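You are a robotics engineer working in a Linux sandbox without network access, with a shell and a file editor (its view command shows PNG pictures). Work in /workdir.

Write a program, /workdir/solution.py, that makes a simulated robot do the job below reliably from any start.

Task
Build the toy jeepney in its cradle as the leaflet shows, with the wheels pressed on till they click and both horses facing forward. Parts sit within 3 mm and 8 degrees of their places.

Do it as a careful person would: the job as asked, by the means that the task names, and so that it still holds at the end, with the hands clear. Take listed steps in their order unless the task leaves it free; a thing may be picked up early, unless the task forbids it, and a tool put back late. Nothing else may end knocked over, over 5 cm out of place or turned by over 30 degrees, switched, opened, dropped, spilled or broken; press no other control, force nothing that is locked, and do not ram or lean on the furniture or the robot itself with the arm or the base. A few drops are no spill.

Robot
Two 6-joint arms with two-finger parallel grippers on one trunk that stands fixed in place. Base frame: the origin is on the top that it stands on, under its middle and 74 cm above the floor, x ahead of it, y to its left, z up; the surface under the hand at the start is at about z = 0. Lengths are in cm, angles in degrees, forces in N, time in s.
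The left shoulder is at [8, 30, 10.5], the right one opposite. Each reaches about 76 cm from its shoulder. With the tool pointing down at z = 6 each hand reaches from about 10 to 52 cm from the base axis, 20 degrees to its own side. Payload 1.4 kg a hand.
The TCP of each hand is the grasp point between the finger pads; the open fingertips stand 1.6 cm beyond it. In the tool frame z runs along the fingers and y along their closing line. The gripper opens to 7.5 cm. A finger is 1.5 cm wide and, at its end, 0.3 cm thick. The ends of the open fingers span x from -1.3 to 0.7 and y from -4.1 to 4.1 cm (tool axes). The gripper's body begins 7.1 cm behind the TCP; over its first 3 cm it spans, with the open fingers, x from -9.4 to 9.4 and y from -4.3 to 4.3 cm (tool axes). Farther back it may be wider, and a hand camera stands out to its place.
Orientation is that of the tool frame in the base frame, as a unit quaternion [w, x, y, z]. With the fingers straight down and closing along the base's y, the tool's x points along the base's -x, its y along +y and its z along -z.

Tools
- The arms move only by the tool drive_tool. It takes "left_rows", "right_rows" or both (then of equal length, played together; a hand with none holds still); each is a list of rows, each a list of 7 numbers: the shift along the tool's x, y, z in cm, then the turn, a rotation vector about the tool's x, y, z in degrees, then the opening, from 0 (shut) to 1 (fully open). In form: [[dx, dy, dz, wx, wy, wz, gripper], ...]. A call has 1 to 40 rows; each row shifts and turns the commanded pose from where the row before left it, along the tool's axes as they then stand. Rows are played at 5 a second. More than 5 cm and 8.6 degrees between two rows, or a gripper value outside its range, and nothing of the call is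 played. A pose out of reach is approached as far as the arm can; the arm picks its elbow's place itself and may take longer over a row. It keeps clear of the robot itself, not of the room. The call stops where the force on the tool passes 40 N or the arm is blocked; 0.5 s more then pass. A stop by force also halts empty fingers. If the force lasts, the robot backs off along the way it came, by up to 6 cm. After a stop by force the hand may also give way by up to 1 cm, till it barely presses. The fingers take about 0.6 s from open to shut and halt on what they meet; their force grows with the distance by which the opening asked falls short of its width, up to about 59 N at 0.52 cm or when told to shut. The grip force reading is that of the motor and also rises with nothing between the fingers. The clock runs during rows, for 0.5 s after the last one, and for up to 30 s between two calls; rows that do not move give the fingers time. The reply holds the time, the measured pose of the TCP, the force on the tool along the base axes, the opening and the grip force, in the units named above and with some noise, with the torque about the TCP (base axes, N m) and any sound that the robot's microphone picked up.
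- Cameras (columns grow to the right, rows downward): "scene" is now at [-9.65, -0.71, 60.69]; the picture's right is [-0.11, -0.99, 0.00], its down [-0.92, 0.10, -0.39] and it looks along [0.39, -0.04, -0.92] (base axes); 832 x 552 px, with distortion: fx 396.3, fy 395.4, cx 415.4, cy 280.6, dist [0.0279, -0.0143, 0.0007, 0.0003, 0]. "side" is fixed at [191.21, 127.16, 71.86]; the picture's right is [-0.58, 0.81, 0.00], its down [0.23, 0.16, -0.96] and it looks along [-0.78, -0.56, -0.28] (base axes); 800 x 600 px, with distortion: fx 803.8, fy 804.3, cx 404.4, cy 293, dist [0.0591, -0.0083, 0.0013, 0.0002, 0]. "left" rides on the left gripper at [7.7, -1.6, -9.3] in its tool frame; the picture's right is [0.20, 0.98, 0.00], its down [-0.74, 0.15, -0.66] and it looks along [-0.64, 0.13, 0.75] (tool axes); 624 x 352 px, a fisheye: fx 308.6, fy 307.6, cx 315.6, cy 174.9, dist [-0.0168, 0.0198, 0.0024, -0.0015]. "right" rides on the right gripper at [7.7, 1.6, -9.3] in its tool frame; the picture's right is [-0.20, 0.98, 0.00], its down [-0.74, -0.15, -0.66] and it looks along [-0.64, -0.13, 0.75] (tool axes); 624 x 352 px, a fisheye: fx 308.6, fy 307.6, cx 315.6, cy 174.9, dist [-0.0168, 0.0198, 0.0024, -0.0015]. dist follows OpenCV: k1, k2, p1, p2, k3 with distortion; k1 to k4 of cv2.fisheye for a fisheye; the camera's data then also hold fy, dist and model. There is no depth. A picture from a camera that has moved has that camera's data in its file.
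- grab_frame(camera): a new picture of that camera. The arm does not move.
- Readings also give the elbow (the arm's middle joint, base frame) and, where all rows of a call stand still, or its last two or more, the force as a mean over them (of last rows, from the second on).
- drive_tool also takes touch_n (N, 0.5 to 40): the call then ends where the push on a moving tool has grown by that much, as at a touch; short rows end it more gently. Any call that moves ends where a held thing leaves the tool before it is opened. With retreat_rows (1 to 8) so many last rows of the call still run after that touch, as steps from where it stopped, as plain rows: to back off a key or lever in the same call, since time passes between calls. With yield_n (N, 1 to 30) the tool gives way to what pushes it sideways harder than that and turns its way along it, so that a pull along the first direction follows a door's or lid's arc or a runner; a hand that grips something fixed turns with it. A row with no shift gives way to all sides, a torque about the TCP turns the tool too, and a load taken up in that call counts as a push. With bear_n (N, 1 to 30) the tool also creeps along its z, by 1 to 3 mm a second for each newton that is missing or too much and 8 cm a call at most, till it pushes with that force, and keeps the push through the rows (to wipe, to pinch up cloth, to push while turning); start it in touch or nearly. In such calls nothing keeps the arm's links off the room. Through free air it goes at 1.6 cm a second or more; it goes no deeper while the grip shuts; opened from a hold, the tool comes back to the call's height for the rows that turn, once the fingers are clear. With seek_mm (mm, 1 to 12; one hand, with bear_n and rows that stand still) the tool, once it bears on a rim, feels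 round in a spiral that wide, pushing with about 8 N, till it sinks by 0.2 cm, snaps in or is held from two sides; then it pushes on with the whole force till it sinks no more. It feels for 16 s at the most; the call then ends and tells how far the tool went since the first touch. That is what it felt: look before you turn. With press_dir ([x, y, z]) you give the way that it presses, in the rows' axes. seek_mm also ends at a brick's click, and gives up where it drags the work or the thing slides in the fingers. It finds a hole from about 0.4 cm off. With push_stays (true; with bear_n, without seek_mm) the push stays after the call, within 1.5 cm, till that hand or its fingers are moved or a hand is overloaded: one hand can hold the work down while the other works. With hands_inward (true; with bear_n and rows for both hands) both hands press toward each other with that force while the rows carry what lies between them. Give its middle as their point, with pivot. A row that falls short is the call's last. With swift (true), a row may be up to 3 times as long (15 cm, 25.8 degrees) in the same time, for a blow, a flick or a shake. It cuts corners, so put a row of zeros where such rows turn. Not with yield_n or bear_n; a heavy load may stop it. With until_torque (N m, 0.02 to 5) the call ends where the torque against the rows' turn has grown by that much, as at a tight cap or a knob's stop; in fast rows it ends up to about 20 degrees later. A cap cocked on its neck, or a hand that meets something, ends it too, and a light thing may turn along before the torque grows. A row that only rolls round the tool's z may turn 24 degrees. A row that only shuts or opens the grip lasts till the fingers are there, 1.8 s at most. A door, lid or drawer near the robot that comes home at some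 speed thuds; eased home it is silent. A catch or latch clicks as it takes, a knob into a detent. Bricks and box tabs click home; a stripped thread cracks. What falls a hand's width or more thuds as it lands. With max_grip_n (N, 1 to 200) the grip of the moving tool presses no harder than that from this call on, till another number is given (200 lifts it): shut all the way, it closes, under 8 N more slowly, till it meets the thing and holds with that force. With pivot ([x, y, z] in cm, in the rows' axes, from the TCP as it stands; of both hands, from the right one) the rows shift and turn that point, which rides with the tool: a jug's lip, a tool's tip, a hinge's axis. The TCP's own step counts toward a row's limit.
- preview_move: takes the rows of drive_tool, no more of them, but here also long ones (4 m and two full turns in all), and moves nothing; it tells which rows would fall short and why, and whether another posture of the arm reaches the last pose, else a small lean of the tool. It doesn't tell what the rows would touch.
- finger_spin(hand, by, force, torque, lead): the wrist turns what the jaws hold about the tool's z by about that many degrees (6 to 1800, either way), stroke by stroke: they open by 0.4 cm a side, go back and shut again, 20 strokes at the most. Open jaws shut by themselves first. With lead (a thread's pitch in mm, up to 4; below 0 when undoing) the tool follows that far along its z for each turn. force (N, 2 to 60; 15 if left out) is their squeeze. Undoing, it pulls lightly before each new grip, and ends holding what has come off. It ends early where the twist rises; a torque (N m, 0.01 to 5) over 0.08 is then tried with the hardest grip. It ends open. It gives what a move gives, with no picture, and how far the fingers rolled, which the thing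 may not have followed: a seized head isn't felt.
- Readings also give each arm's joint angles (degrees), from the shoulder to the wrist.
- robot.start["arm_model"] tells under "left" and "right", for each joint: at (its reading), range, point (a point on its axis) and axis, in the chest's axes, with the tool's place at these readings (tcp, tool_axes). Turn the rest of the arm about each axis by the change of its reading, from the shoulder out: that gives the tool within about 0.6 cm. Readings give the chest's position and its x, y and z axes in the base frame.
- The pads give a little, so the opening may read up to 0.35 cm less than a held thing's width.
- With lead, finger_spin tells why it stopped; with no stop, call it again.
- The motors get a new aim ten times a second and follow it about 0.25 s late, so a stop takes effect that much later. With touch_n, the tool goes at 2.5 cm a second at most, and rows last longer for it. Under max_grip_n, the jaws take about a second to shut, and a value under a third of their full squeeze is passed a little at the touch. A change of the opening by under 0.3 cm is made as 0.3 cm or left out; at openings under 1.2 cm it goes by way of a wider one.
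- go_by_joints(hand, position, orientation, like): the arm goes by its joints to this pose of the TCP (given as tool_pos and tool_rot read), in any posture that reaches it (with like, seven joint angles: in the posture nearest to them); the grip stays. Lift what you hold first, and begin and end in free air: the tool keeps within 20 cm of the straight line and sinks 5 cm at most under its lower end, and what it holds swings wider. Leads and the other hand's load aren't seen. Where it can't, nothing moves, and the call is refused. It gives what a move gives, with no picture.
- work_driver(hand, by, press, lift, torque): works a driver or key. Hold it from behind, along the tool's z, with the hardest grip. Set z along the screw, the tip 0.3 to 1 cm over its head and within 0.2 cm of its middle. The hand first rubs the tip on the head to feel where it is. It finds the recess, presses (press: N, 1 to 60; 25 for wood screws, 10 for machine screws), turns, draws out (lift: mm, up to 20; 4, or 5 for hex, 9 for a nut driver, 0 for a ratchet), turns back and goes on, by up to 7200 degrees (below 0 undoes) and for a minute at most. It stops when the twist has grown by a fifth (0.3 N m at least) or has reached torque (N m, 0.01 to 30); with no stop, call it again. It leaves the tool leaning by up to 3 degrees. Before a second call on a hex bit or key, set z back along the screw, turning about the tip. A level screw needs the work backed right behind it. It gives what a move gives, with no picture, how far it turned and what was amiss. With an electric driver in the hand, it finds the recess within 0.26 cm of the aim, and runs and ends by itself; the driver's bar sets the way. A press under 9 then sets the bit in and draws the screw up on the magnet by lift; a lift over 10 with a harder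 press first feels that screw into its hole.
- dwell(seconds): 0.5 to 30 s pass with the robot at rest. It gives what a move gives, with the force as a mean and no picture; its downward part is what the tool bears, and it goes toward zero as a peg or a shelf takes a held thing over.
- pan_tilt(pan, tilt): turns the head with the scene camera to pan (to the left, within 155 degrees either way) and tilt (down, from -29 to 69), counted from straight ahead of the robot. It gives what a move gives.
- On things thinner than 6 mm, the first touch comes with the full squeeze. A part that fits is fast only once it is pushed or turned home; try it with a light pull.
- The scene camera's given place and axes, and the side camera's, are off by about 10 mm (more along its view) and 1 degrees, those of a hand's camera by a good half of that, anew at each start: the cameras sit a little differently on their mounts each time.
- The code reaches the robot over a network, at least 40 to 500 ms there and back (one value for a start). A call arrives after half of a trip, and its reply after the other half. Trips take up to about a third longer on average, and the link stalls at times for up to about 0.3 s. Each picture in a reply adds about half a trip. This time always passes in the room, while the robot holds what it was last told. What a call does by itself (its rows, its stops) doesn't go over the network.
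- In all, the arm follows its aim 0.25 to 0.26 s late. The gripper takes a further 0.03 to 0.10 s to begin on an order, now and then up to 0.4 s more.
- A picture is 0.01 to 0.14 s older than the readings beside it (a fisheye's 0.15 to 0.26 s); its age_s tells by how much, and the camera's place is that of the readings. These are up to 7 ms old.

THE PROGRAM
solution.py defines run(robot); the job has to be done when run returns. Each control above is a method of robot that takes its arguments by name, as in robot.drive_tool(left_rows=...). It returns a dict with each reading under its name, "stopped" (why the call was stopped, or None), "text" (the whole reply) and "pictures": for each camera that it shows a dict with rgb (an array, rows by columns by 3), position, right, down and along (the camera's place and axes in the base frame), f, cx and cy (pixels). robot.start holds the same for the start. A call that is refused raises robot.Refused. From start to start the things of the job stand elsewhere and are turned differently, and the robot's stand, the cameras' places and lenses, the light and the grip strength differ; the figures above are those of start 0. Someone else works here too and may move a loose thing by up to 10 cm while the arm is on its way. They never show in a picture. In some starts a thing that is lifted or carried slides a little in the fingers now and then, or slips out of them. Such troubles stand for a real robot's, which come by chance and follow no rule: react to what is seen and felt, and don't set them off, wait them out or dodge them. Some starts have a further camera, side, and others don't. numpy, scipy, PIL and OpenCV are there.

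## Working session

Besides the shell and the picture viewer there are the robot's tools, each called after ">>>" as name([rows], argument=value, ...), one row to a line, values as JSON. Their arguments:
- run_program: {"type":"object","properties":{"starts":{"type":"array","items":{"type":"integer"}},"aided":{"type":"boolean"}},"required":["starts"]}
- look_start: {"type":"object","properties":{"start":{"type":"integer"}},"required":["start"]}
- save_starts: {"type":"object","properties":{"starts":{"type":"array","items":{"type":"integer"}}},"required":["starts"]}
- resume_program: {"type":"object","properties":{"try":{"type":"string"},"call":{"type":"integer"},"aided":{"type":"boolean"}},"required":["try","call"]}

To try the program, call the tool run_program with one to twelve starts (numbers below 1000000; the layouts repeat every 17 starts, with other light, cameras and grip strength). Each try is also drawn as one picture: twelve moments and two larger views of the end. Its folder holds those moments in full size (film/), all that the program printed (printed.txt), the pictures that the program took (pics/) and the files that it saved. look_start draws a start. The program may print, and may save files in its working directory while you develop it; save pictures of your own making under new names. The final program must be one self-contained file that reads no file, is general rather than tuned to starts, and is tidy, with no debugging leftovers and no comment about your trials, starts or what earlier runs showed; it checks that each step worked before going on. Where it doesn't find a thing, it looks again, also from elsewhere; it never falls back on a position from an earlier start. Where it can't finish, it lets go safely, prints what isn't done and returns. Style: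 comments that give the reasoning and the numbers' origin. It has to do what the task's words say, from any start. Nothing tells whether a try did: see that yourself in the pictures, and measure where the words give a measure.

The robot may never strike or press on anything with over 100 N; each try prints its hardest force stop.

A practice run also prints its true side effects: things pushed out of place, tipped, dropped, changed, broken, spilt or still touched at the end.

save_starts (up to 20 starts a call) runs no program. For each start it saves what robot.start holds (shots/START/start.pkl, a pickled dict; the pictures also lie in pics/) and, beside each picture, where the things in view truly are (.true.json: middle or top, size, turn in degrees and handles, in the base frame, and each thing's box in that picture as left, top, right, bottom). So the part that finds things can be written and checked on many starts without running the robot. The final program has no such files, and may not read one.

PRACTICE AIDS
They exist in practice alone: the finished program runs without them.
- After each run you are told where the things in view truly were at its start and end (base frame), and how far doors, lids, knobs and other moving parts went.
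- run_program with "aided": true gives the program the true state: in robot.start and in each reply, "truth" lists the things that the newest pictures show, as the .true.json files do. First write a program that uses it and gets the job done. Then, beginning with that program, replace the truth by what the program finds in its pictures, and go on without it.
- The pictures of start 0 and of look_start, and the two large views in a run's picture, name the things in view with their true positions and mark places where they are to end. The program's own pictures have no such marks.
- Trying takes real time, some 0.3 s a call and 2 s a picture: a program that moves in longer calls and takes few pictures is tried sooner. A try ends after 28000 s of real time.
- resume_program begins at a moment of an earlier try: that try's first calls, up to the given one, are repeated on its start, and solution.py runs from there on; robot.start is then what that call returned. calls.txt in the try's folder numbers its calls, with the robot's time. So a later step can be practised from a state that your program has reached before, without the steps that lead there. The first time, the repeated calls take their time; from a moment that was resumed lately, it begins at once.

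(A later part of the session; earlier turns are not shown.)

```bash
cd /workdir; cat src/g_plan.py src/h_arm.py src/i_grips.py
```

```text
# ----------------------------------------------------------------------------------------------
# Room to move. The arm is a set of balls, and paths are sought among postures that keep clear.
# ----------------------------------------------------------------------------------------------
FAR = 4.0                           # clearances beyond this are of no interest
FOLDS = np.array([(0, 85, 78), (-20, 90, 80), (-37, 104, 82)]) * DEG     # shoulder, elbow, pitch; the hand is high
RANDOM = np.random.default_rng(0)
# The leaflet stands at the table's back edge; the wall rises there.
WALL_BEHIND = Shape([box(11, 60, -150, 150, 0, 100, ANY)])


def finger_section(z):
    """The back edge (x) and the inner and outer faces (y) of the hull round a finger."""
    return [np.interp(-z, (-1.6, 6.0), ends) for ends in ((-0.8, -9.8), (0, 0.2), (0.29, 2.4))]


@functools.lru_cache(maxsize=64)
def hand_balls(width, camera_side):
    """Rows of (x, y, z, radius) in the tool frame. The farther from the tips, the more to spare."""
    balls = []
    for z in (1.45, 1.05, 0.6, 0.1, -0.5, -1.2, -2.0, -3.0, -4.1, -5.4):
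        back, inner, outer = finger_section(z)
        r = (outer - inner) / 2
        balls += [(x, s * (width / 2 + inner + r), z, r + 0.04 * (1.45 - z)) for s in SIDES
                  for x in np.linspace(back + 1.8 * r, 0.54 - r, 3 if z > -2.5 else 4)]
    slides = max(4.3, width / 2 + 2.6) - 1.2
    balls += [(x, y, -7.2, 1.7) for x in (-8.6, -5.9, -3.2, -0.5) for y in np.linspace(-slides, slides, 4)]
    balls += [(x, y, -8.6, 1.8) for x in (-8.1, -0.5) for y in (-3.1, 0, 3.1)]
    balls += [(-4.4, 0, z, 3.6) for z in (-11, -14, -17, -20)]
    balls += [(x, camera_side * (x + 1.5) / 5.8, -12.1 + 0.23 * x, 1.0) for x in (0.5, 2.3, 4.1, 5.9)]
    return np.array(balls + [(8.4, camera_side * 1.7, -10.2, 1.7)])


def arm_balls(hand, q, width, load=None):
    """Centres (postures x balls x 3) and radii of the whole arm; `load` is points in the tool frame."""
    T, joints, swing_axis = hand.links.forward(q + hand.bias(hand.q))
    balls = hand_balls(round(width, 1), np.sign(hand.camera.local[1, 3]))
    if load is not None:
        balls = np.vstack([balls, np.c_[load, np.zeros(len(load))]])
    centres = [balls[:, :3] @ T[:, :3, :3].transpose(0, 2, 1) + T[:, None, :3, 3],
               joints[:, 3:] + np.array([4, 7.5])[:, None] * swing_axis[:, None]]
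    for link, shares in enumerate([(0.6, 0.8, 1), (0.2, 0.4, 0.6, 0.8, 1)]):
        centres.append(joints[:, link, None] + np.array(shares)[:, None] * np.diff(joints, axis=1)[:, link, None])
    return apply(twist(hand.errors[12:18]), np.concatenate(centres, 1)), np.r_[balls[:, 3], 3.8, 3.8, [5.0] * 8]


def gaps(P, radii, bodies):
    """How far balls stay from the bodies."""
    gap = np.full(len(P), FAR)
    lo, hi = P.min(0) - FAR - radii.max(), P.max(0) + FAR + radii.max()
    for shape, T in bodies:
        centre = apply(T, shape.centre)
        if (centre + shape.radius < lo).any() or (centre - shape.radius > hi).any():
            continue
        local = apply(inv(T), P)
        outside = np.abs(local - shape.centre) - (shape.hi.max(0) - shape.centre)
        near = np.flatnonzero(np.maximum(np.maximum(outside[:, 0], outside[:, 1]), outside[:, 2]) - radii < gap)
        for part in np.array_split(near, len(near) // 4000 + 1):
            gap[part] = np.minimum(gap[part], shape.distance(local[part]) - radii[part])
    return gap


class Space:
    """Where one arm may go at this opening, with the thing that it holds, among the other things."""

    def __init__(self, world, hand, width, without=(), other_parked=False):
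        held = [thing for thing in world.things if thing.known and thing.holder is hand and thing not in without]
        self.hand, self.width = hand, width
        self.load = apply(held[0].local, held[0].shape.skin) if held else None
        self.bodies = world.obstacles([*without, *held])
        self.bodies += [(WALL_BEHIND, t.pose) for t in world.things if t.known and t.kind == "leaflet"]
        other = next(h for h in world.hands.values() if h is not hand)
        centres, radii = arm_balls(other, (other.parking if other_parked else other.q)[None], OPEN)
        self.other = cKDTree(centres[0, radii > 0.9])

    def clearance(self, q):
        centres, radii = arm_balls(self.hand, np.atleast_2d(q), self.width, self.load)
        gap = gaps(centres.reshape(-1, 3), np.tile(radii, len(centres)), self.bodies).reshape(len(centres), -1)
        big = radii > 0.9
        to_other = self.other.query(centres[:, big], distance_upper_bound=15)[0] - radii[big] - 5
        return np.c_[gap, to_other, centres[..., 2] - radii].min(1)

    def postures_near(self, poses):
        """Postures for the poses; a joint that would pass its limit stays short of it."""
        links = self.hand.links
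        return np.clip(self.hand.postures(np.array(poses))[0], links.low + 0.04, links.high - 0.04)

    def exits(self, q):
        """Postures through which to leave q: raised, drawn back along the fingers, or folded up."""
        T = self.hand.pose_at(q)
        inward = unit((self.hand.links.foot - T[:3, 3]) * (1, 1, 0))
        poses = [shift(up * UP + back * inward) @ T for up in (2.5, 6, 11) for back in (0, up / 2)]
        poses += [T @ shift(0, 0, -back) for back in (4, 9)]
        return [*self.postures_near(poses), *(np.r_[q[0], fold, 0, q[5]] for fold in FOLDS)]

    def side_exits(self, q):
        """More of them: raised to any side, or folded up with the hand rolled."""
        sides = [(np.cos(a), np.sin(a), 2) for a in np.arange(0, 360, 60) * DEG]
        poses = [shift(np.multiply(side, far)) @ self.hand.pose_at(q) for side in sides for far in (1.2, 3.5)]
        return [*self.postures_near(poses), *(np.r_[q[0], fold, 0, roll * DEG] for fold in FOLDS for roll in (-90, 0, 90))]

    def route(self, start, goal, margin):
        """Postures close together from start to goal, and their clearances; None if there is no way.
        Near either end, the margin shrinks to what that end has."""
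        ends = np.array([start, goal])
        at_ends, places = self.clearance(ends), self.hand.links.forward(ends)[0][:, :3, 3]

        @functools.lru_cache(maxsize=None)
        def leg(i, j):
            q = np.linspace(nodes[i], nodes[j], int(cost[i, j] / 1.5) + 2)
            away = np.linalg.norm(self.hand.links.forward(q)[0][:, None, :3, 3] - places, axis=2)
            need = np.minimum(margin, (at_ends - 0.1 + 0.2 * away).min(1))
            if self.hand.links.room(q).min() < min(0, self.hand.links.room(ends).min()) - 0.01:
                return None
            if (self.clearance(q[::4]) < need[::4]).any():
                return None
            clear = self.clearance(q)
            return (q, clear) if (clear >= need).all() else None

        nodes = ends
        for exits in (self.exits, self.side_exits, lambda q: np.repeat(self.exits(q), 3, 0) + RANDOM.normal(0, 0.3, (33, 6))):
            more = np.vstack([exits(q) for q in ends])
            more = more[(self.hand.links.room(more) > 0.02) & (self.clearance(more) > min(margin, at_ends.min() - 0.1))]
            nodes = np.vstack([nodes, more])
            leg.cache_clear()
            cost = np.linalg.norm((nodes[:, None] - nodes) * (45, 45, 35, 25, 20, 15), axis=2) + 2
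            while True:
                total, before = dijkstra(cost, indices=1, return_predecessors=True)
                if np.isinf(total[0]):
                    break
                i, legs = 0, []
                while i != 1 and leg(i, before[i]):
                    legs.append(leg(i, before[i]))
                    i = before[i]
                if i == 1:
                    return [np.concatenate(part) for part in zip(*legs)]
                cost[i, before[i]] = cost[before[i], i] = np.inf
        return None


# ----------------------------------------------------------------------------------------------
# Driving an arm.
# ----------------------------------------------------------------------------------------------
STAND_OFF = 4.5     # cm along the fingers from which a grip is begun, and to which the hand leaves


class Setback(Exception):
    """A step did not work out; the caller looks again and makes a new plan."""


def between_poses(A, B, cm, degrees):
    """Poses from A (left out) to B in a straight line, in steps no greater than these."""
    step = untwist(inv(A) @ B)
    count = int(max(np.linalg.norm(step[:3]) / cm, np.linalg.norm(step[3:]) / (degrees * DEG))) + 1
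    return [A @ twist(step * (k + 1) / count) for k in range(count)]


class Arm:
    """Rows move the commanded pose, which is not read back: it is reckoned here."""
    GIVE = np.array([0.2, 0.2, 0.2, 3.0, 3.0, 3.0]) * DEG / 100     # how the joints yield, per N cm

    def __init__(self, robot, world, hand):
        self.robot, self.world, self.hand, self.name = robot, world, hand, hand.name
        self.clicks = 0
        self.read(robot.start)
        self.command, self.opening, self.held_width = self.reading, OPEN, 0

    def read(self, reply):
        self.reply, self.reading = reply, quaternion_pose(reply, self.name)
        self.q, self.width = self.hand.links.inverse(self.reading)[0][0], reply[self.name + "_width"]
        self.clicks += "heard: snap" in reply["text"]
        self.to_present()

    def to_present(self):
        self.hand.stand_at(self.q, self.width)

    @property
    def load(self):
        return next((thing for thing in self.world.things if thing.known and thing.holder is self.hand), None)

    def play(self, poses, **options):
        """One row for each pose (of the readings), and a row at rest. Tells why it stopped, if so."""
        path = [self.command]
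        for T in [*poses, None]:
            path += between_poses(path[-1], path[-1] if T is None else T, 4.95, 8.5)
        steps = [untwist(inv(A) @ B) for A, B in zip(path, path[1:])]
        rows = [[*map(float, np.r_[step[:3], step[3:] / DEG]), float(self.opening / OPEN)] for step in steps]
        for k in range(0, len(rows), 40):
            self.read(self.robot.drive_tool(**{self.name + "_rows": rows[k:k + 40]}, **options))
            stopped = self.reply["stopped"]
            self.command = self.reading if stopped else path[min(k + 40, len(rows))]
            trace("play", self, rows[k:k + 40], options)
            if self.load and self.width < self.held_width / 2:
                self.load.fall()
                raise Setback("a part slipped out of the fingers")
            if stopped:
                return stopped
        return None

    def open_to(self, width):
        self.opening = min(width, OPEN)
        self.play([self.command])

    def line_to(self, T, pace, start=None):
        """Commands that lead straight to a true pose at `pace` cm a row. They keep the present
        lead over the reading, which makes up for the joints' sag."""
        q, room = self.hand.posture(T)
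        if room < -2 * DEG:
            raise Setback("out of reach")
        goal = self.hand.links.forward(q)[0][0] @ inv(self.reading) @ self.command
        return between_poses(self.command if start is None else start, goal, pace, 4 * pace)

    def glide(self, T, pace=1.0):
        return self.play(self.line_to(T, pace))

    def stood_off(self, T):
        """The pose drawn back along the fingers, as far as the joints allow."""
        poses = [T @ shift(0, 0, -share * STAND_OFF) for share in (1, 0.75, 0.5)]
        return next((X for X in poses if self.hand.posture(X)[1] > 0.5 * DEG), poses[-1])

    def let_go(self, width):
        """Opens and draws back. A row that only opens lasts till the fingers are open."""
        self.opening = min(width, OPEN)
        self.play([self.command, *self.line_to(self.stood_off(self.hand.pose), 0.8)])

    def miss(self, T):
        """How far (cm) the fingers are from a true pose; a turn counts at 5 cm of lever."""
        step = untwist(inv(self.hand.pose) @ T)
        return np.linalg.norm(step[:3]) + 5 * np.linalg.norm(step[3:])

    def settle(self, T, within=0.08):
        """Friction leaves the arm up to 2 mm short; a second or third go makes that up."""
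        for _ in range(3):
            if self.miss(T) > within and self.glide(T):
                raise Setback("the arm was stopped")

    def leading(self, command, force, step=np.zeros(6)):
        """The command, changed so that the pads push harder by `force` (N, base axes) and the tool
        makes a small `step`. The wrist yields by some 10 degrees under 25 N: it has to lead by that."""
        links, force = self.hand.links, self.reading[:3, :3].T @ force
        by_joint = links.jacobian(self.q)
        lead = np.linalg.solve(by_joint, step) + self.GIVE * (by_joint.T @ np.r_[force, np.cross(PAD, force)])
        return links.forward(links.inverse(command)[0][0] + lead)[0][0]

    def lean(self, newtons, way, unloaded):
        """Pushes with this force along `way`, and brings the tool back to the line and the attitude
        of the reading `unloaded`. One call gets most of the way there."""
        gone = (apply(self.reading, PAD) - apply(unloaded, PAD)) @ way
        more = (newtons + way @ self.reply[self.name + "_ft_force"]) * way
        goal = self.leading(self.command, more, untwist(inv(self.reading) @ shift(gone * way) @ unloaded))
        return self.play(between_poses(self.command, goal, 0.7, 2.5))

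    def relax(self):
        """Takes the command's lead back, so that the tool no longer pushes."""
        self.play(between_poses(self.command, self.reading, 1.6, 5))

    def travel(self, goal, opening=None):
        """Goes to a posture by a free way, the slower the nearer it passes things."""
        widest = max(self.width, opening or 0)
        space = Space(self.world, self.hand, widest)
        found = space.route(self.q, goal, 1.2) or space.route(self.q, goal, 0.4)
        if found is None:
            raise Setback("no free way")
        q, clear = found
        T = self.hand.links.forward(q)[0]
        lengths = np.linalg.norm(np.diff(T[:, :3, 3], axis=0), axis=1)
        angles = Rotation.from_matrix(T[:-1, :3, :3].transpose(0, 2, 1) @ T[1:, :3, :3]).magnitude()
        pace = np.clip(0.3 + 0.2 * np.minimum(clear[:-1], clear[1:]), 0.3, 1)
        rows = np.r_[0, np.cumsum(np.maximum(lengths / 4.6, angles / (7.8 * DEG)) / pace + 1e-6)]
        marks = np.linspace(0, rows[-1], int(rows[-1]) + 2)[1:]
        self.opening = self.opening if opening is None else min(opening, OPEN)
        if self.play(self.hand.links.forward(np.stack([np.interp(marks, rows, joint) for joint in q.T], 1))[0]):
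            raise Setback("the arm was stopped")
        if np.linalg.norm(untwist(inv(self.reading) @ self.command) / spread(1.5, 3)) > 1:
            self.command = self.reading     # in free air the lead is small; so the reckoning was off

    def shoot(self):
        reply = self.robot.grab_frame(camera=self.name)
        self.clicks += "heard: snap" in reply["text"]
        return Shot(self.hand, self.q, self.width, View(reply["pictures"][self.name]))


# ----------------------------------------------------------------------------------------------
# Grips. A grip is the tool's pose in a part's frame. Grips that differ only by a turn under
# which the part looks the same form a family: any member may take it and any other set it down.
# ----------------------------------------------------------------------------------------------
def off_centre(spot, axis, by, cost):
    """Spots to either side, for a part that lies flat: the tips then stay above the table."""
    return [(np.add(spot, side * by * np.eye(3)[axis]), cost) for side in SIDES]


# Per kind: closing axis, width there, and pairs of (where the pads go, extra cost).
FACES = {
    "wheel": [(0, 4.36, [((0, 0.15, 0), 0), *off_centre((0, 0, 0), 1, 0.5, 1.0)])],
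    "bench": [(1, 1.5, [((0, 0, 1.65), 0), ((-2.2, 0, 1.65), 0.5), ((-4.2, 0, 1.65), 1.5), ((-3.5, 0, 0.9), 2)]),
              (2, 2.12, off_centre((-3.5, 0, 1.06), 1, 0.3, 2))],
    "bonnet": [(1, 5.46, [((0, 0, 2.2), 0), ((-2, 0, 2.3), 0.7), ((2, 0, 2.3), 0.7)])],
    "roof": [(1, 3.86, [((1.3, 0, 2.15), 0), ((-1.2, 0, 2.15), 0.3)])],
    "panel": [(1, 0.66, [((x, 0, 5.0), (x / 5) ** 2) for x in (0, -3.6, 3.6, -6.6, 6.6)]),
              (2, 6.17, off_centre((-4.5, 0, 3.08), 1, 0.55, 3) + off_centre((4.5, 0, 3.08), 1, 0.55, 3))],
    "windscreen": [(0, 0.66, [((0, y, 5.0), abs(y) / 4) for y in (0, -2.3, 2.3)]),
                   (1, 6.06, [((0, 0, 4.6), 0.8), *off_centre((0, 0, 3.2), 0, 0.55, 3)])],
    "sign": [(0, 0.66, [((0, 0, 1.7), 0)]), (1, 5.12, [((0, 0, 1.7), 0.8), *off_centre((0, 0, 1.6), 0, 0.55, 3)])],
    "horse": [(1, 0.58, [((-0.05, 0, 1.95), 0), ((-0.9, 0, 2.6), 1.0)]),
              (0, 3.05, [((-0.14, 0, 1.9), 4)]), (0, 2.47, off_centre((0.18, 0, 1.8), 1, 0.5, 4))],
}
SPARE_TO_TAKE, SPARE_TO_LEAVE = 1.2, 0.7    # cm that the fingers open beyond the part's width
LIFT = 1.5 * UP     # frees a part from any slot or peg, with 0.7 cm to spare

# A place for a part: its pose in a holder's frame (None: the table), and the shift that frees it.
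Seat = collections.namedtuple("Seat", "holder local way_out")


def seat_pose(seat):
    return seat.local if seat.holder is None else seat.holder.pose @ seat.local


def way_out_of(seat):
    return seat.way_out if seat.holder is None else seat.holder.pose[:3, :3] @ seat.way_out


def same_looking_turns(kind):
    if kind == "wheel":
        return np.array([pose(rot([0, a, 0])) for a in np.arange(0, 360, 15) * DEG])
    return np.array([np.eye(4)] + [flat(0, 0, np.pi)] * (kind in ("bench", "sign")))


@functools.lru_cache(maxsize=None)
def grips_on(kind):
    """Rows of (pose, width, extra cost), for every tilt at which the hand keeps clear of the part."""
    rows = []
    for (axis, width, spots), sign in itertools.product(FACES[kind], SIDES):
        closing, fingers = sign * np.eye(3)[axis], np.eye(3)[axis - 1]
        balls = hand_balls(round(min(width + 0.6, OPEN), 1), 0)
        for (spot, cost), tilt in itertools.product(spots, np.arange(0, 360, 10) * DEG):
            T = pose(np.c_[np.cross(closing, fingers), closing, fingers] @ rot([0, tilt, 0]), spot) @ shift(-PAD)
            if (SHAPES[kind].distance(apply(T, balls[:, :3])) > balls[:, 3] - 0.05).all():
                rows.append((T, width, cost))
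    return rows


class Grips:
    """All grips on a part, family after family; if it is in a hand, that grip comes first."""

    def __init__(self, part):
        rows = [(inv(part.local), part.holder.width, 0)] if isinstance(part.holder, Hand) else []
        poses, widths, costs = map(np.array, zip(*rows, *grips_on(part.kind)))
        turns = same_looking_turns(part.kind)
        self.size, self.pose = len(turns), (turns @ poses[:, None]).reshape(-1, 4, 4)
        self.width, self.cost = np.repeat(widths, self.size), np.repeat(costs, self.size)

    def best_in_family(self, costs):
        """For each grip (last axis), the least cost among the members of its family."""
        return np.repeat(costs.reshape(*costs.shape[:-1], -1, self.size).min(-1), self.size, axis=-1)


def about_pad(degrees):
    return shift(PAD) @ pose(rot(np.array(degrees) * DEG)) @ shift(-PAD)


def pose_costs(space, X, openings, way_out):
    """The cost (inf: impossible) of working at tool poses X: the hand has to come and go along its
    fingers at that opening, and to make the shift `way_out`. Upright and roomy is cheap."""
    cost, openings = np.full(len(X), np.inf), np.minimum(np.broadcast_to(openings, len(X)), OPEN)
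    hand, possible = space.hand, X[:, 2, 2] < -0.3
    for space.width in np.unique(openings[possible]):
        i = np.flatnonzero(possible & (openings == space.width))
        clear, room = np.full(len(X), FAR), np.full(len(X), np.inf)
        for back, out in ((0, 0), (STAND_OFF / 2, 0), (0, 1), (STAND_OFF, 0)):
            q, to_limits = hand.postures(shift(out * way_out) @ X[i] @ shift(0, 0, -back))
            room[i] = np.minimum(room[i], to_limits)
            if back < STAND_OFF:        # at a pinch, half the stand-off will do
                i, q = i[to_limits > 1 * DEG], q[to_limits > 1 * DEG]
            if len(i):
                clear[i] = np.minimum(clear[i], space.clearance(q))
            i = i[clear[i] > 0]
        cost[i] = 2 * (np.arccos(np.clip(-X[i, 2, 2], -1, 1)) ** 2 + ramp(room[i], 12 * DEG, 0) ** 2 +
                       ramp(clear[i], 0.6, 0) ** 2)
    return cost
```

```bash
cd /workdir; cat src/j_planner.py src/k_scout.py
```

```text
# ----------------------------------------------------------------------------------------------
# Planning the next move of a part: straight to its seat, or by way of one or two stops, where
# it gets another grip or another hand. Costs are in about the risk of a tilt of 40 degrees.
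# ----------------------------------------------------------------------------------------------
Move = collections.namedtuple("Move", "cost part hand grip width skew seat")

# Beyond the reach of a square grip, the fingers may close askew (degrees about the tool's x and z):
# a free part then turns into line with the pads. A slot allows little of that.
SKEWS = sorted(((abs(x) * 1.5 + abs(z)) / 5, (x, 0, z))
               for x in (0, -8, 8, -16, 16) for z in (0, -10, 10, -20, 20, -35, 35))
SKEW_IN_SLOT, STOP_COST = 6.5, 5
# How a part may be stood on the table (rotation vector, degrees), and the cost of its tipping over.
STANDS = collections.defaultdict(lambda: [((0, 0, 0), 0)], {
    "wheel": [((90, 0, 0), 0)], "bench": [((0, 0, 0), 0), ((0, 90, 0), 3)], "panel": [((0, 0, 0), 4)],
    "windscreen": [((0, 0, 0), 4)], "horse": [((0, 0, 0), 3)]})


class Planner:
    def __init__(self, world, part, without=(), keep_off=(), failed=()):
        """`without` are things taken to be gone; stops are to be far from the places `keep_off`;
        grips like those of the `failed` moves are dearer."""
        self.world, self.part, self.without, self.keep_off = world, part, [part, *without], keep_off
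        self.grips, self.hands = Grips(part), list(world.hands.values())
        self.spaces = [Space(world, hand, OPEN, self.without, other_parked=True) for hand in self.hands]
        self.take, self.skew = map(np.array, zip(*map(self.takes, self.spaces)))
        self.shunned = np.zeros(self.take.shape)
        for move in (move for move in failed if move.part is part):
            unlike = np.linalg.norm((self.grips.pose - move.grip) * (3, 3, 3, 1), axis=(1, 2))
            self.shunned[self.hands.index(move.hand)] += 4 * ramp(unlike, 3, 1)
        if not isinstance(part.holder, Hand):
            self.take, self.shunned = self.take + self.shunned, 0

    def costs(self, space, T, spare=SPARE_TO_TAKE, way_out=LIFT):
        return pose_costs(space, T @ self.grips.pose, self.grips.width + spare, way_out)

    def takes(self, space):
        """For each grip, the cost of taking the part where it is, and the skew that this needs."""
        grips, part = self.grips, self.part
        cost, skews = np.full(len(grips.cost), np.inf), np.zeros((len(grips.cost), 3))
        if isinstance(part.holder, Hand):
            cost[0] = 0 if part.holder is space.hand else np.inf
            return cost, skews
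        for extra, skew in SKEWS[:1] if part.kind == "wheel" else SKEWS:
            if extra <= SKEW_IN_SLOT or part.holder is None:
                i = np.flatnonzero(cost > extra + grips.cost)
                new = extra + grips.cost[i] + pose_costs(space, part.pose @ grips.pose[i] @ about_pad(skew),
                                                         grips.width[i] + SPARE_TO_TAKE, LIFT)
                skews[i[new < cost[i]]], cost[i] = skew, np.minimum(cost[i], new)
        return cost, skews

    def leaves(self, seat):
        """For each hand and grip, the cost of setting the part into the seat."""
        strays = [(thing.shape, thing.pose) for thing in self.world.things
                  if thing.known and thing.holder is None and thing not in self.without and thing.kind in FACES]
        swept = np.vstack([apply(shift(out * way_out_of(seat)) @ seat_pose(seat), self.part.shape.skin) for out in (0, 0.7, 1.4)])
        if gaps(swept, np.zeros(len(swept)), strays).min() < 0.6:
            return np.full(self.take.shape, np.inf)
        return self.grips.best_in_family(np.array([self.costs(space, seat_pose(seat), SPARE_TO_LEAVE, way_out_of(seat))
                                                   for space in self.spaces]))

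    def best(self, total, seat):
        h, k = np.unravel_index(total.argmin(), total.shape)
        return Move(total[h, k], self.part, self.hands[h], self.grips.pose[k], self.grips.width[k],
                    about_pad(self.skew[h, k]), seat)

    def next_move(self, seat):
        leave = self.leaves(seat)
        direct = self.best(self.take + self.shunned + leave, seat)
        if direct.cost < STOP_COST + 2 or np.isinf(leave.min()):
            return direct
        return min(direct, self.to_stop(leave), key=lambda move: move.cost)

    def to_stop(self, leave=0):
        """The best move to a stop, if it costs `leave` to finish with each hand and grip. Stops on
        the table are first rated as if it were bare, and in full only once they seem best."""
        stops = self.slot_stops() + self.table_stops() if np.isfinite(self.take.min()) else []
        if not stops:
            return self.best(self.take + np.inf, None)
        stops, extra = [stop for stop, _ in stops], STOP_COST + np.array([cost for _, cost in stops])
        bare = [Space(self.world, hand, OPEN, self.world.things, other_parked=True) for hand in self.hands]

        def rate(stop, spaces):
            return [self.costs(space, seat_pose(stop)) for space in spaces]
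        exact = np.array([stop.holder is not None for stop in stops])
        work = np.array([rate(stop, self.spaces if full else bare) for stop, full in zip(stops, exact)], np.float32)
        while True:
            down, up = self.grips.best_in_family(work), work + self.grips.cost
            last = extra + (up + leave).min((1, 2))
            onward = np.minimum(last, extra + (up + (down + last[:, None, None]).min(0)).min((1, 2)))
            total = self.take + down + onward[:, None, None]
            k = total.min((1, 2)).argmin()
            if exact[k] or np.isinf(total[k].min()):
                return self.best(total[k], stops[k])
            work[k], exact[k] = rate(stops[k], self.spaces), True

    def wanted_free(self, place):
        return any(np.linalg.norm(place[:2] - spot[:2]) < 10 + self.part.shape.radius for spot in self.keep_off)

    def slot_stops(self):
        """Empty slots in the boards, either way round. A panel also stands on end in a windscreen's."""
        kind, stops = self.part.kind, []
        for board in (thing for thing in self.world.things if thing.known and thing.kind.endswith("board")):
            others = [(thing.shape, thing.pose) for thing in self.world.things
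                      if thing.known and thing not in (board, self.part)]
            for slot_kind, T, _ in board_slots(1 if board.kind == "left board" else -1):
                ways = [np.eye(4)] * (slot_kind == kind)
                if (slot_kind, kind) == ("windscreen", "panel"):
                    ways = [flat(0, 0, np.pi / 2) @ resting(kind, (0, turn, 0)) for turn in (-90, 90)]
                place = apply(board.pose @ T, [(0, 0, 0.5)])
                if gaps(place, np.zeros(1), others)[0] > 0.8 and not self.wanted_free(place[0]):
                    stops += [(Seat(board, T @ flat(0, 0, yaw) @ way, LIFT), 1) for way in ways for yaw in (0, np.pi)]
        return stops

    def table_stops(self):
        """Poses on bare table, in the best spots for each hand and for both together."""
        world, bodies, kind = self.world, self.world.bodies([self.part]), self.part.kind
        spots = np.array([(x, y, 1.0) for x in np.arange(-30, 70, 3) for y in np.arange(-50, 100, 3)])
        spots = spots[world.on_table(spots, 3) & (gaps(spots, np.zeros(len(spots)), bodies) > 2.5)]
        spots = spots[[not self.wanted_free(spot) for spot in spots]]
        elbow_room = cKDTree(np.vstack([apply(T, shape.skin) for shape, T in bodies])).query(spots)[0]
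        # A hand works best 25 to 42 cm from its foot, and in front of the head's pole.
        awkward = np.array([np.maximum(np.abs(np.linalg.norm(spots - hand.links.foot, axis=1) - 33.5) - 8.5, 0)
                            for hand in self.hands]) + np.maximum(5 - spots[:, 0], 0)
        chosen = []
        for weights, count in (((0.5, 0), 5), ((0.5, 0.5), 3)):
            merit = np.minimum(elbow_room, 12) - weights @ awkward
            for _ in range(min(count, len(spots))):
                chosen.append(merit.argmax())
                merit[np.linalg.norm(spots - spots[chosen[-1]], axis=1) < 5] -= 3
        skin, yaws = self.part.shape.skin[::3], np.arange(0, 360, 360 if kind == "wheel" else 24) * DEG
        poses = [(flat(*spots[k, :2], yaw) @ resting(kind, turn), cost)
                 for k in set(chosen) for yaw in yaws for turn, cost in STANDS[kind]]
        return [(Seat(None, T, LIFT), cost) for T, cost in poses if gaps(apply(T, skin), np.zeros(len(skin)), bodies).min() > 2]


# ----------------------------------------------------------------------------------------------
# A part beyond the reach of any grip is drawn nearer. With the hand rolled on its side and nearly
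# level, the shut fingers reach 7 cm farther than a grip does. On a flat top they would only slide,
# as they rub no harder than the table: their sloping underside has to lie on a far edge.
# ----------------------------------------------------------------------------------------------
CELL, CELLS = 0.2, 45       # height maps: cm a cell, and cells to either side of the part's middle


def height_map(shape, T):
    grid = np.stack(np.meshgrid(*[np.arange(-CELLS, CELLS + 1) * CELL] * 2, 0, indexing="ij"), -1)[:, :, 0]
    rays = unit(grid.reshape(-1, 3) - 1000 * UP)
    depth = shape.cast(apply(inv(T), 1000 * UP), rays @ T[:3, :3])[0]
    return np.maximum(1000 + depth * rays[:, 2], 0).reshape(grid.shape[:2])


def resting_heights(heights, R):
    """Over each cell, the height of the tool point at which the shut fingers, turned by R, touch."""
    ring = np.concatenate([np.linspace(a, b, 25) for a, b in itertools.pairwise([(0, -1), (0, 1), (1, 1), (1, -1), (0, -1)])])
    points = np.vstack([np.c_[0.54 + (back - 0.54) * ring[:, 0], outer * ring[:, 1], np.full(len(ring), z)] @ R.T
                        for z in np.arange(1.6, -3, -0.08) for back, _, outer in [finger_section(z)]])
    points = points[np.argsort(points[:, 2])]
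    cells, lowest = np.unique(np.rint(points[:, :2] / CELL).astype(int), axis=0, return_index=True)
    padded, n = np.pad(heights, CELLS), len(heights)
    return functools.reduce(np.maximum, (padded[i:i + n, j:j + n] - z for (i, j), z in zip(cells + CELLS, points[lowest, 2])))


def plan_drag(world, hand, part):
    """The tool's pose in the part's frame and the shift to make, or None."""
    middle = apply(part.pose, part.shape.centre)
    frame = flat(*middle[:2], np.arctan2(*(middle - hand.links.foot)[1::-1]))     # x points away from the arm
    heights, skin = height_map(part.shape, inv(frame) @ part.pose), apply(part.pose, part.shape.skin)
    pulls = []
    for turn in np.arange(-45, 46, 15) * DEG:
        way = -frame[:3, :3] @ (np.cos(turn), np.sin(turn), 0)
        free = [gaps(skin + cm * way, np.zeros(len(skin)), world.obstacles([part])).min() > 0.8 for cm in range(2, 11)]
        length = 1 + np.argmin([*free, False])
        tipping = 3 * (part.kind == "bench") * (1 - (way @ part.pose[:3, 0]) ** 2)
        pulls += [(length * way, tipping - 0.4 * length * np.cos(turn))] * int(length > 2)
    options = []
    for tilt, roll in itertools.product(range(40, 71, 5), range(-90, 91, 30)):
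        R = hand.links.forward([0, 0, np.pi / 2, (90 - tilt) * DEG, 0, roll * DEG])[0][0, :3, :3]
        resting_at = resting_heights(heights, R)
        slope = np.stack(np.gradient(cv2.blur(resting_at, (3, 3)), CELL), -1)
        for pull, cost in pulls:
            # The fingers have to rise along the pull, also if they come down 0.4 cm off.
            rise = slope @ (unit(pull) @ frame[:3, :2])
            hold = minimum_filter(np.where(rise > 0.55 * np.linalg.norm(slope, axis=2), np.minimum(rise, 0.5), 0), 3)
            i, j = np.nonzero(hold > 0.14)
            X = np.tile(pose(R), (len(i), 1, 1))
            X[:, :3, 3] = np.c_[(i - CELLS) * CELL, (j - CELLS) * CELL, resting_at[i, j]]
            room = hand.postures(shift(1.5 * UP) @ frame @ X)[1]
            costs = cost - 8 * hold[i, j] - 6 * cv2.blur(hold, (5, 5))[i, j] + 3 * ramp(room, 8 * DEG, 0) + 99 * (room < 2 * DEG)
            options += [(costs[k], frame @ X[k], pull) for k in np.argsort(costs)[:6:2] if costs[k] < 50]
    space, balls = Space(world, hand, 0, [part], other_parked=True), hand_balls(0, 0)
    for _, X, pull in sorted(options, key=lambda option: option[0]):
        q, room = hand.postures(np.array([shift(share * pull) @ X for share in np.linspace(0, 1, 6)]))
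        lies_on_it = gaps(apply(shift(0.3 * UP) @ X, balls[:, :3]), balls[:, 3], [(part.shape, part.pose)]).min() < 0
        if room.min() > 1 * DEG and space.clearance(q).min() > 0.45 and not lies_on_it:
            return inv(part.pose) @ X, pull
    return None


# ----------------------------------------------------------------------------------------------
# Looking for things.
# ----------------------------------------------------------------------------------------------
FOLDED = np.array([-20, 88, 79, 0]) * DEG       # shoulder to swing, with the hand high and near its foot
IN_SLOT = spread((0.08, 0.08, 0.02), (1, 1, 2))
# The ways (rotation vectors, degrees) in which a part can lie on the table; upright comes first.
RESTS = collections.defaultdict(lambda: [(0, 0, 0)], {
    "wheel": [(90, 0, 0), (-90, 0, 0), (0, 0, 0)], "sign": [(0, 0, 0), (0, 90, 0)]})


class Scout:
    """The arms, all the things, and the ways of finding out where these are."""

    def __init__(self, robot):
        self.world = World(robot.start)
        self.arms = {hand: Arm(robot, self.world, hand) for hand in self.world.hands.values()}
        self.left, self.right = self.arms.values()
        self.chassis = self.world.add("chassis")
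        self.boards = {side: self.world.add(name + " board") for side, name in ((1, "left"), (-1, "right"))}
        self.leaflet = self.world.add("leaflet")
        self.missing = {self.leaflet}       # not worth another search until they are needed
        self.loose = [self.world.add(kind) for kind in ("roof", "bonnet", "bench", "bench", "sign")]
        self.roof, self.bonnet, *self.benches, self.sign = self.loose
        # Only the left board carries a windscreen.
        self.stock = {side: [] for side in SIDES}
        for side, board in self.boards.items():
            for kind, T, _ in board_slots(side)[:5 if side > 0 else 4]:
                self.stock[side].append(self.world.add(kind))
                self.stock[side][-1].put(board, T, IN_SLOT)

    def survey(self):
        """The left camera sweeps the table from high up, and all things are sought in its pictures.
        The fingers show in them too, open and nearly shut, which tells how the camera sits."""
        world, shots = self.world, []
        for arm in (self.right, self.left):
            arm.travel(np.r_[arm.q[0], FOLDED, arm.q[5]])
        for slew in (78, 56, 34, 12, -10, -32, -54, -72):
            self.left.travel(np.array([slew, -18, 84, 80, 10, 95]) * DEG, OPEN if slew > 20 else 1.2)
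            shots.append(self.left.shoot())
        for k in (2, 3, 1, 4):
            world.track(shots[k], self.left.hand)
        things = (self.chassis, *self.boards.values(), self.leaflet, *self.loose)
        sure = {thing: self.find_in(shots, thing) > 0.5 for thing in things}
        sure[self.sign] &= any(world.read_sign(shot, self.sign) for shot in shots if self.sign.known)
        for arm in self.arms.values():
            arm.to_present()
            arm.hand.parking = self.parking(arm)
        for thing in things:
            if not sure[thing] and thing not in self.missing:
                self.search(thing, () if thing.known else shots)

    def parking(self, arm):
        """A folded posture, to which the arm can swing freely, that points away from all the work."""
        q = np.array([np.r_[slew, FOLDED, 0] for slew in np.arange(-135, 136, 15) * DEG])
        work = np.array([thing.pose[:3, 3] for thing in self.world.things if thing.known] +
                        [other.links.foot for other in self.arms if other is not arm.hand])
        away = cKDTree(work).query(arm.hand.links.forward(q)[0][:, :3, 3] * (1, 1, 0))[0]
        clear, now = Space(self.world, arm.hand, OPEN).clearance(q), np.abs(q[:, 0] - arm.q[0]).argmin()
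        tightest = np.array([clear[min(k, now):max(k, now) + 1].min() for k in range(len(q))])
        return q[np.argmax(np.minimum(away, 35) + 10 * tightest - np.abs(q[:, 0]))]

    def use(self, hand):
        """Gives the arm of that hand, with the other one out of its way."""
        for other in self.arms.values():
            if other.hand is not hand and np.abs(other.q - other.hand.parking).max() > 0.1:
                other.travel(other.hand.parking)
        return self.arms[hand]

    def find_in(self, shots, thing, near=None):
        """Seeks a thing afresh in these pictures, anywhere or near a place. Gives the score."""
        side = next((side for side, board in self.boards.items() if board is thing), 0)

        def where(place):
            if self.chassis.known:      # the boards flank it, and the leaflet stands behind it
                x, y, _ = apply(inv(self.chassis.pose), [*place, 0])
                if side * y < 0 or (thing is self.leaflet and np.hypot(x - 30, y) > 25):
                    return False
            return near is None or np.linalg.norm(place - near[:2]) < 16
        # A board is sought together with its wheels and panel, which tell its ends apart.
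        carried = [solid for part in self.world.things if part.holder is thing and part.kind in ("wheel", "panel")
                   for solid in moved(part.shape.solids, part.local)]
        rests = [resting(thing.kind, turn) for turn in RESTS[thing.kind]]
        score = self.world.find(thing, shots, rests, Shape(thing.shape.solids + carried), where)
        if score and thing in self.loose and self.may_lean(thing):
            thing.loosen(spread((0.3, 0.3, 0.5), (8, 8, 2)))
        if score:
            self.world.track_in(shots, thing)
        for arm in self.arms.values():
            arm.to_present()
        return score

    def may_lean(self, thing):
        """A thing that seems to touch another may lie on it."""
        skin = apply(thing.pose, thing.shape.skin)
        return gaps(skin, np.zeros(len(skin)), self.world.bodies([thing])).min() < 0.5

    def vantage(self, place, without=(), eyes=(), facing=None):
        """An arm and a posture with a clear view of the place, from elsewhere than these `eyes`,
        and if possible of a face with the normal `facing`."""
        options, bodies = [], self.world.bodies(without)
        aim = np.array([0, -np.sin(12 * DEG), np.cos(12 * DEG)])      # the fingers fill the lower half
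        for hand, arm in self.arms.items():
            slew = np.arctan2(*(place - hand.links.foot)[1::-1])
            q = np.array([(slew, 0, np.pi / 2, (90 - lean) * DEG, 0, roll * DEG)
                          for lean in (-25, -5, 15, 35, 55) for roll in (-100, -60, -25, 0, 25, 60, 100)])
            cameras = np.tile(hand.links.forward(q)[0] @ hand.camera.local, (4, 1, 1))
            distance, sight = np.repeat([20, 25, 32, 42], len(q)), cameras[:, :3, :3] @ aim
            cameras[:, :3, 3] = place - distance[:, None] * sight
            q, room = hand.postures(cameras @ inv(hand.camera.local))
            clear = Space(self.world, hand, OPEN, other_parked=True).clearance(q)
            hidden = cast([(shape, shift(-place) @ T) for shape, T in bodies], -sight)[0] < distance
            cost = distance / 8 + 5 * (1 + sight[:, 2]) + 0.4 * np.abs(q - arm.q).sum(1) + 20 * hidden
            cost += sum(6 * ramp(sight @ unit(place - eye), 0.8, 1) for eye in eyes) + 2 * (arm is self.right)
            cost += 0 if facing is None else 10 * ramp(np.abs(sight @ facing), 0.65, 0.3)
            options += [(cost[k], len(options) + k, arm, q[k]) for k in np.flatnonzero((room > 0.05) & (clear > 2.5))]
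        if not options:
            raise Setback("no view of the place")
        return min(options, key=lambda option: option[0])[2:]

    def view(self, place, without=(), eyes=(), facing=None):
        arm, q = self.vantage(place, without, eyes, facing)
        self.use(arm.hand).travel(q, None if arm.load else OPEN)
        return arm.shoot()

    def study(self, shot, *things):
        """Follows the things and what holds them; tells for each whether it is where it should be.
        The fingers and the jeepney so far serve as landmarks. The loose things close by are
        checked too: someone may have moved them."""
        world, found = self.world, {}
        world.track(shot, shot.hand)
        for thing in (*things, self.chassis):
            found.update({link: world.follow(shot, link) for link in thing.chain if link.known and link not in found})
        for thing in world.things:
            if thing.known and thing not in found:
                distance = np.linalg.norm(thing.pose[:3, 3] - shot.hand.camera.pose[:3, 3])
                if thing.chain[0] is self.chassis and thing.kind != "horse" and distance < 28:
                    world.track(shot, thing)
                elif thing.holder is None and thing is not self.leaflet and distance < 35:
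                    thing.lost = world.follow(shot, thing) is False and distance < 28
        trace("look", self, shot, things, found)
        return found

    def look(self, arm, *things):
        return self.study(arm.shoot(), *things)

    def shown(self, shot, places):
        """Which of the places a picture shows, from near enough to find a small part there."""
        shot.hand.stand_at(shot.q, shot.width)
        seen, scene = apply(inv(shot.hand.camera.pose), places), self.world.scene(shot.hand)
        self.arms[shot.hand].to_present()
        distance = np.linalg.norm(seen, axis=1)
        return shot.view.shows(shot.view.project(seen), 25) & (distance < 55) & (cast(scene, unit(seen))[0] > distance - 2)

    def keep_above(self, thing):
        """A lost thing may be anywhere within 10 cm. The arms rise above all that, and stay there."""
        top = 7.5 if thing in self.boards.values() else 4.5
        fence = [(Shape([rod((0, 0), thing.shape.radius + 10, 2, 0, top, ANY)]), shift(thing.pose[:3, 3] * (1, 1, 0)))]
        for hand, arm in self.arms.items():
            space = Space(self.world, hand, OPEN)
            q = np.array([arm.q, *space.exits(arm.q)])
            centres, radii = arm_balls(hand, q, OPEN)
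            free = np.array([gaps(balls, radii, fence).min() > 1 for balls in centres])
            if not free[0] and (free & (space.clearance(q) > 1)).any():
                arm.travel(q[np.argmax(free & (space.clearance(q) > 1))])
        self.world.fenced_off = fence

    def search(self, thing, shots=()):
        """Seeks a thing that is lost, or not sure; `shots` have been searched for it in vain."""
        thing.lost = True
        try:
            if thing.placed:
                self.keep_above(thing)
            if not any(self.spotted(shot, thing) for shot in self.sweep(thing, shots)):
                self.missing.add(thing)
        finally:
            self.world.fenced_off = []

    def sweep(self, thing, shots):
        """Pictures of where the thing was, from two sides, then of what none has shown, nearest first."""
        grid = np.array([(x, y, 1.5) for x in range(-25, 71, 6) for y in range(-45, 96, 6)])
        places = grid[self.world.on_table(grid, -12)]
        start = apply(thing.pose, thing.shape.centre) if thing.placed else places.mean(0)
        places = places[np.argsort(np.linalg.norm(places - start, axis=1))]
        unseen, eyes = np.ones(len(places), bool), []
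        for shot in shots:
            unseen &= ~self.shown(shot, places)
        for k in range(16):
            place = start if k < 2 and thing.placed else places[unseen.argmax()]
            unseen &= np.linalg.norm(places - place, axis=1) > 1
            try:
                shot = self.view(place, eyes=eyes[-1:])
            except Setback:
                continue
            eyes.append(shot.hand.camera.pose[:3, 3])
            unseen &= ~self.shown(shot, places)
            unseen |= not unseen.any()
            yield shot

    def spotted(self, shot, thing):
        """Whether the picture shows a lost thing: in its slot after all, or else somewhere else."""
        self.study(shot, *thing.chain[-2:-1])
        if thing.holder is not None:
            thing.lost = False
            if thing.known and self.world.follow(shot, thing):
                return True
        return bool(self.find_in([shot], thing)) and self.confirm(thing, shot)

    def confirm(self, thing, shot):
        """A find counts if it was seen well and whole, or else if a look from elsewhere bears it out.
        A sign has to be read: other yellow things look like it, and it may be upside down."""
        middle, eyes, is_sign = apply(thing.pose, thing.shape.centre), [shot.hand.camera.pose[:3, 3]], thing is self.sign
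        corners = apply(inv(shot.hand.camera.pose) @ thing.pose, thing.shape.skin)
        whole = shot.view.shows(shot.view.project(corners), 10).all() and np.linalg.norm(middle - eyes[0]) < 30
        well_seen = whole and self.world.match(shot, thing).score > 0.62
        if well_seen and not self.may_lean(thing) and (not is_sign or self.world.read_sign(shot, thing)):
            return True
        second = self.view(middle, [thing], eyes, thing.pose[:3, 0] if is_sign else None)
        as_expected = self.study(second, thing)[thing] and self.world.match(second, thing).score > 0.7
        if as_expected or self.find_in([second], thing, middle):
            well_seen &= bool(self.world.track(shot, thing))
            if is_sign and not any(self.world.read_sign(picture, thing) for picture in (second, shot)):
                thing.lost = not (well_seen and thing.pose[2, 2] > 0.8)
        for arm in self.arms.values():
            arm.to_present()
        return thing.known
```

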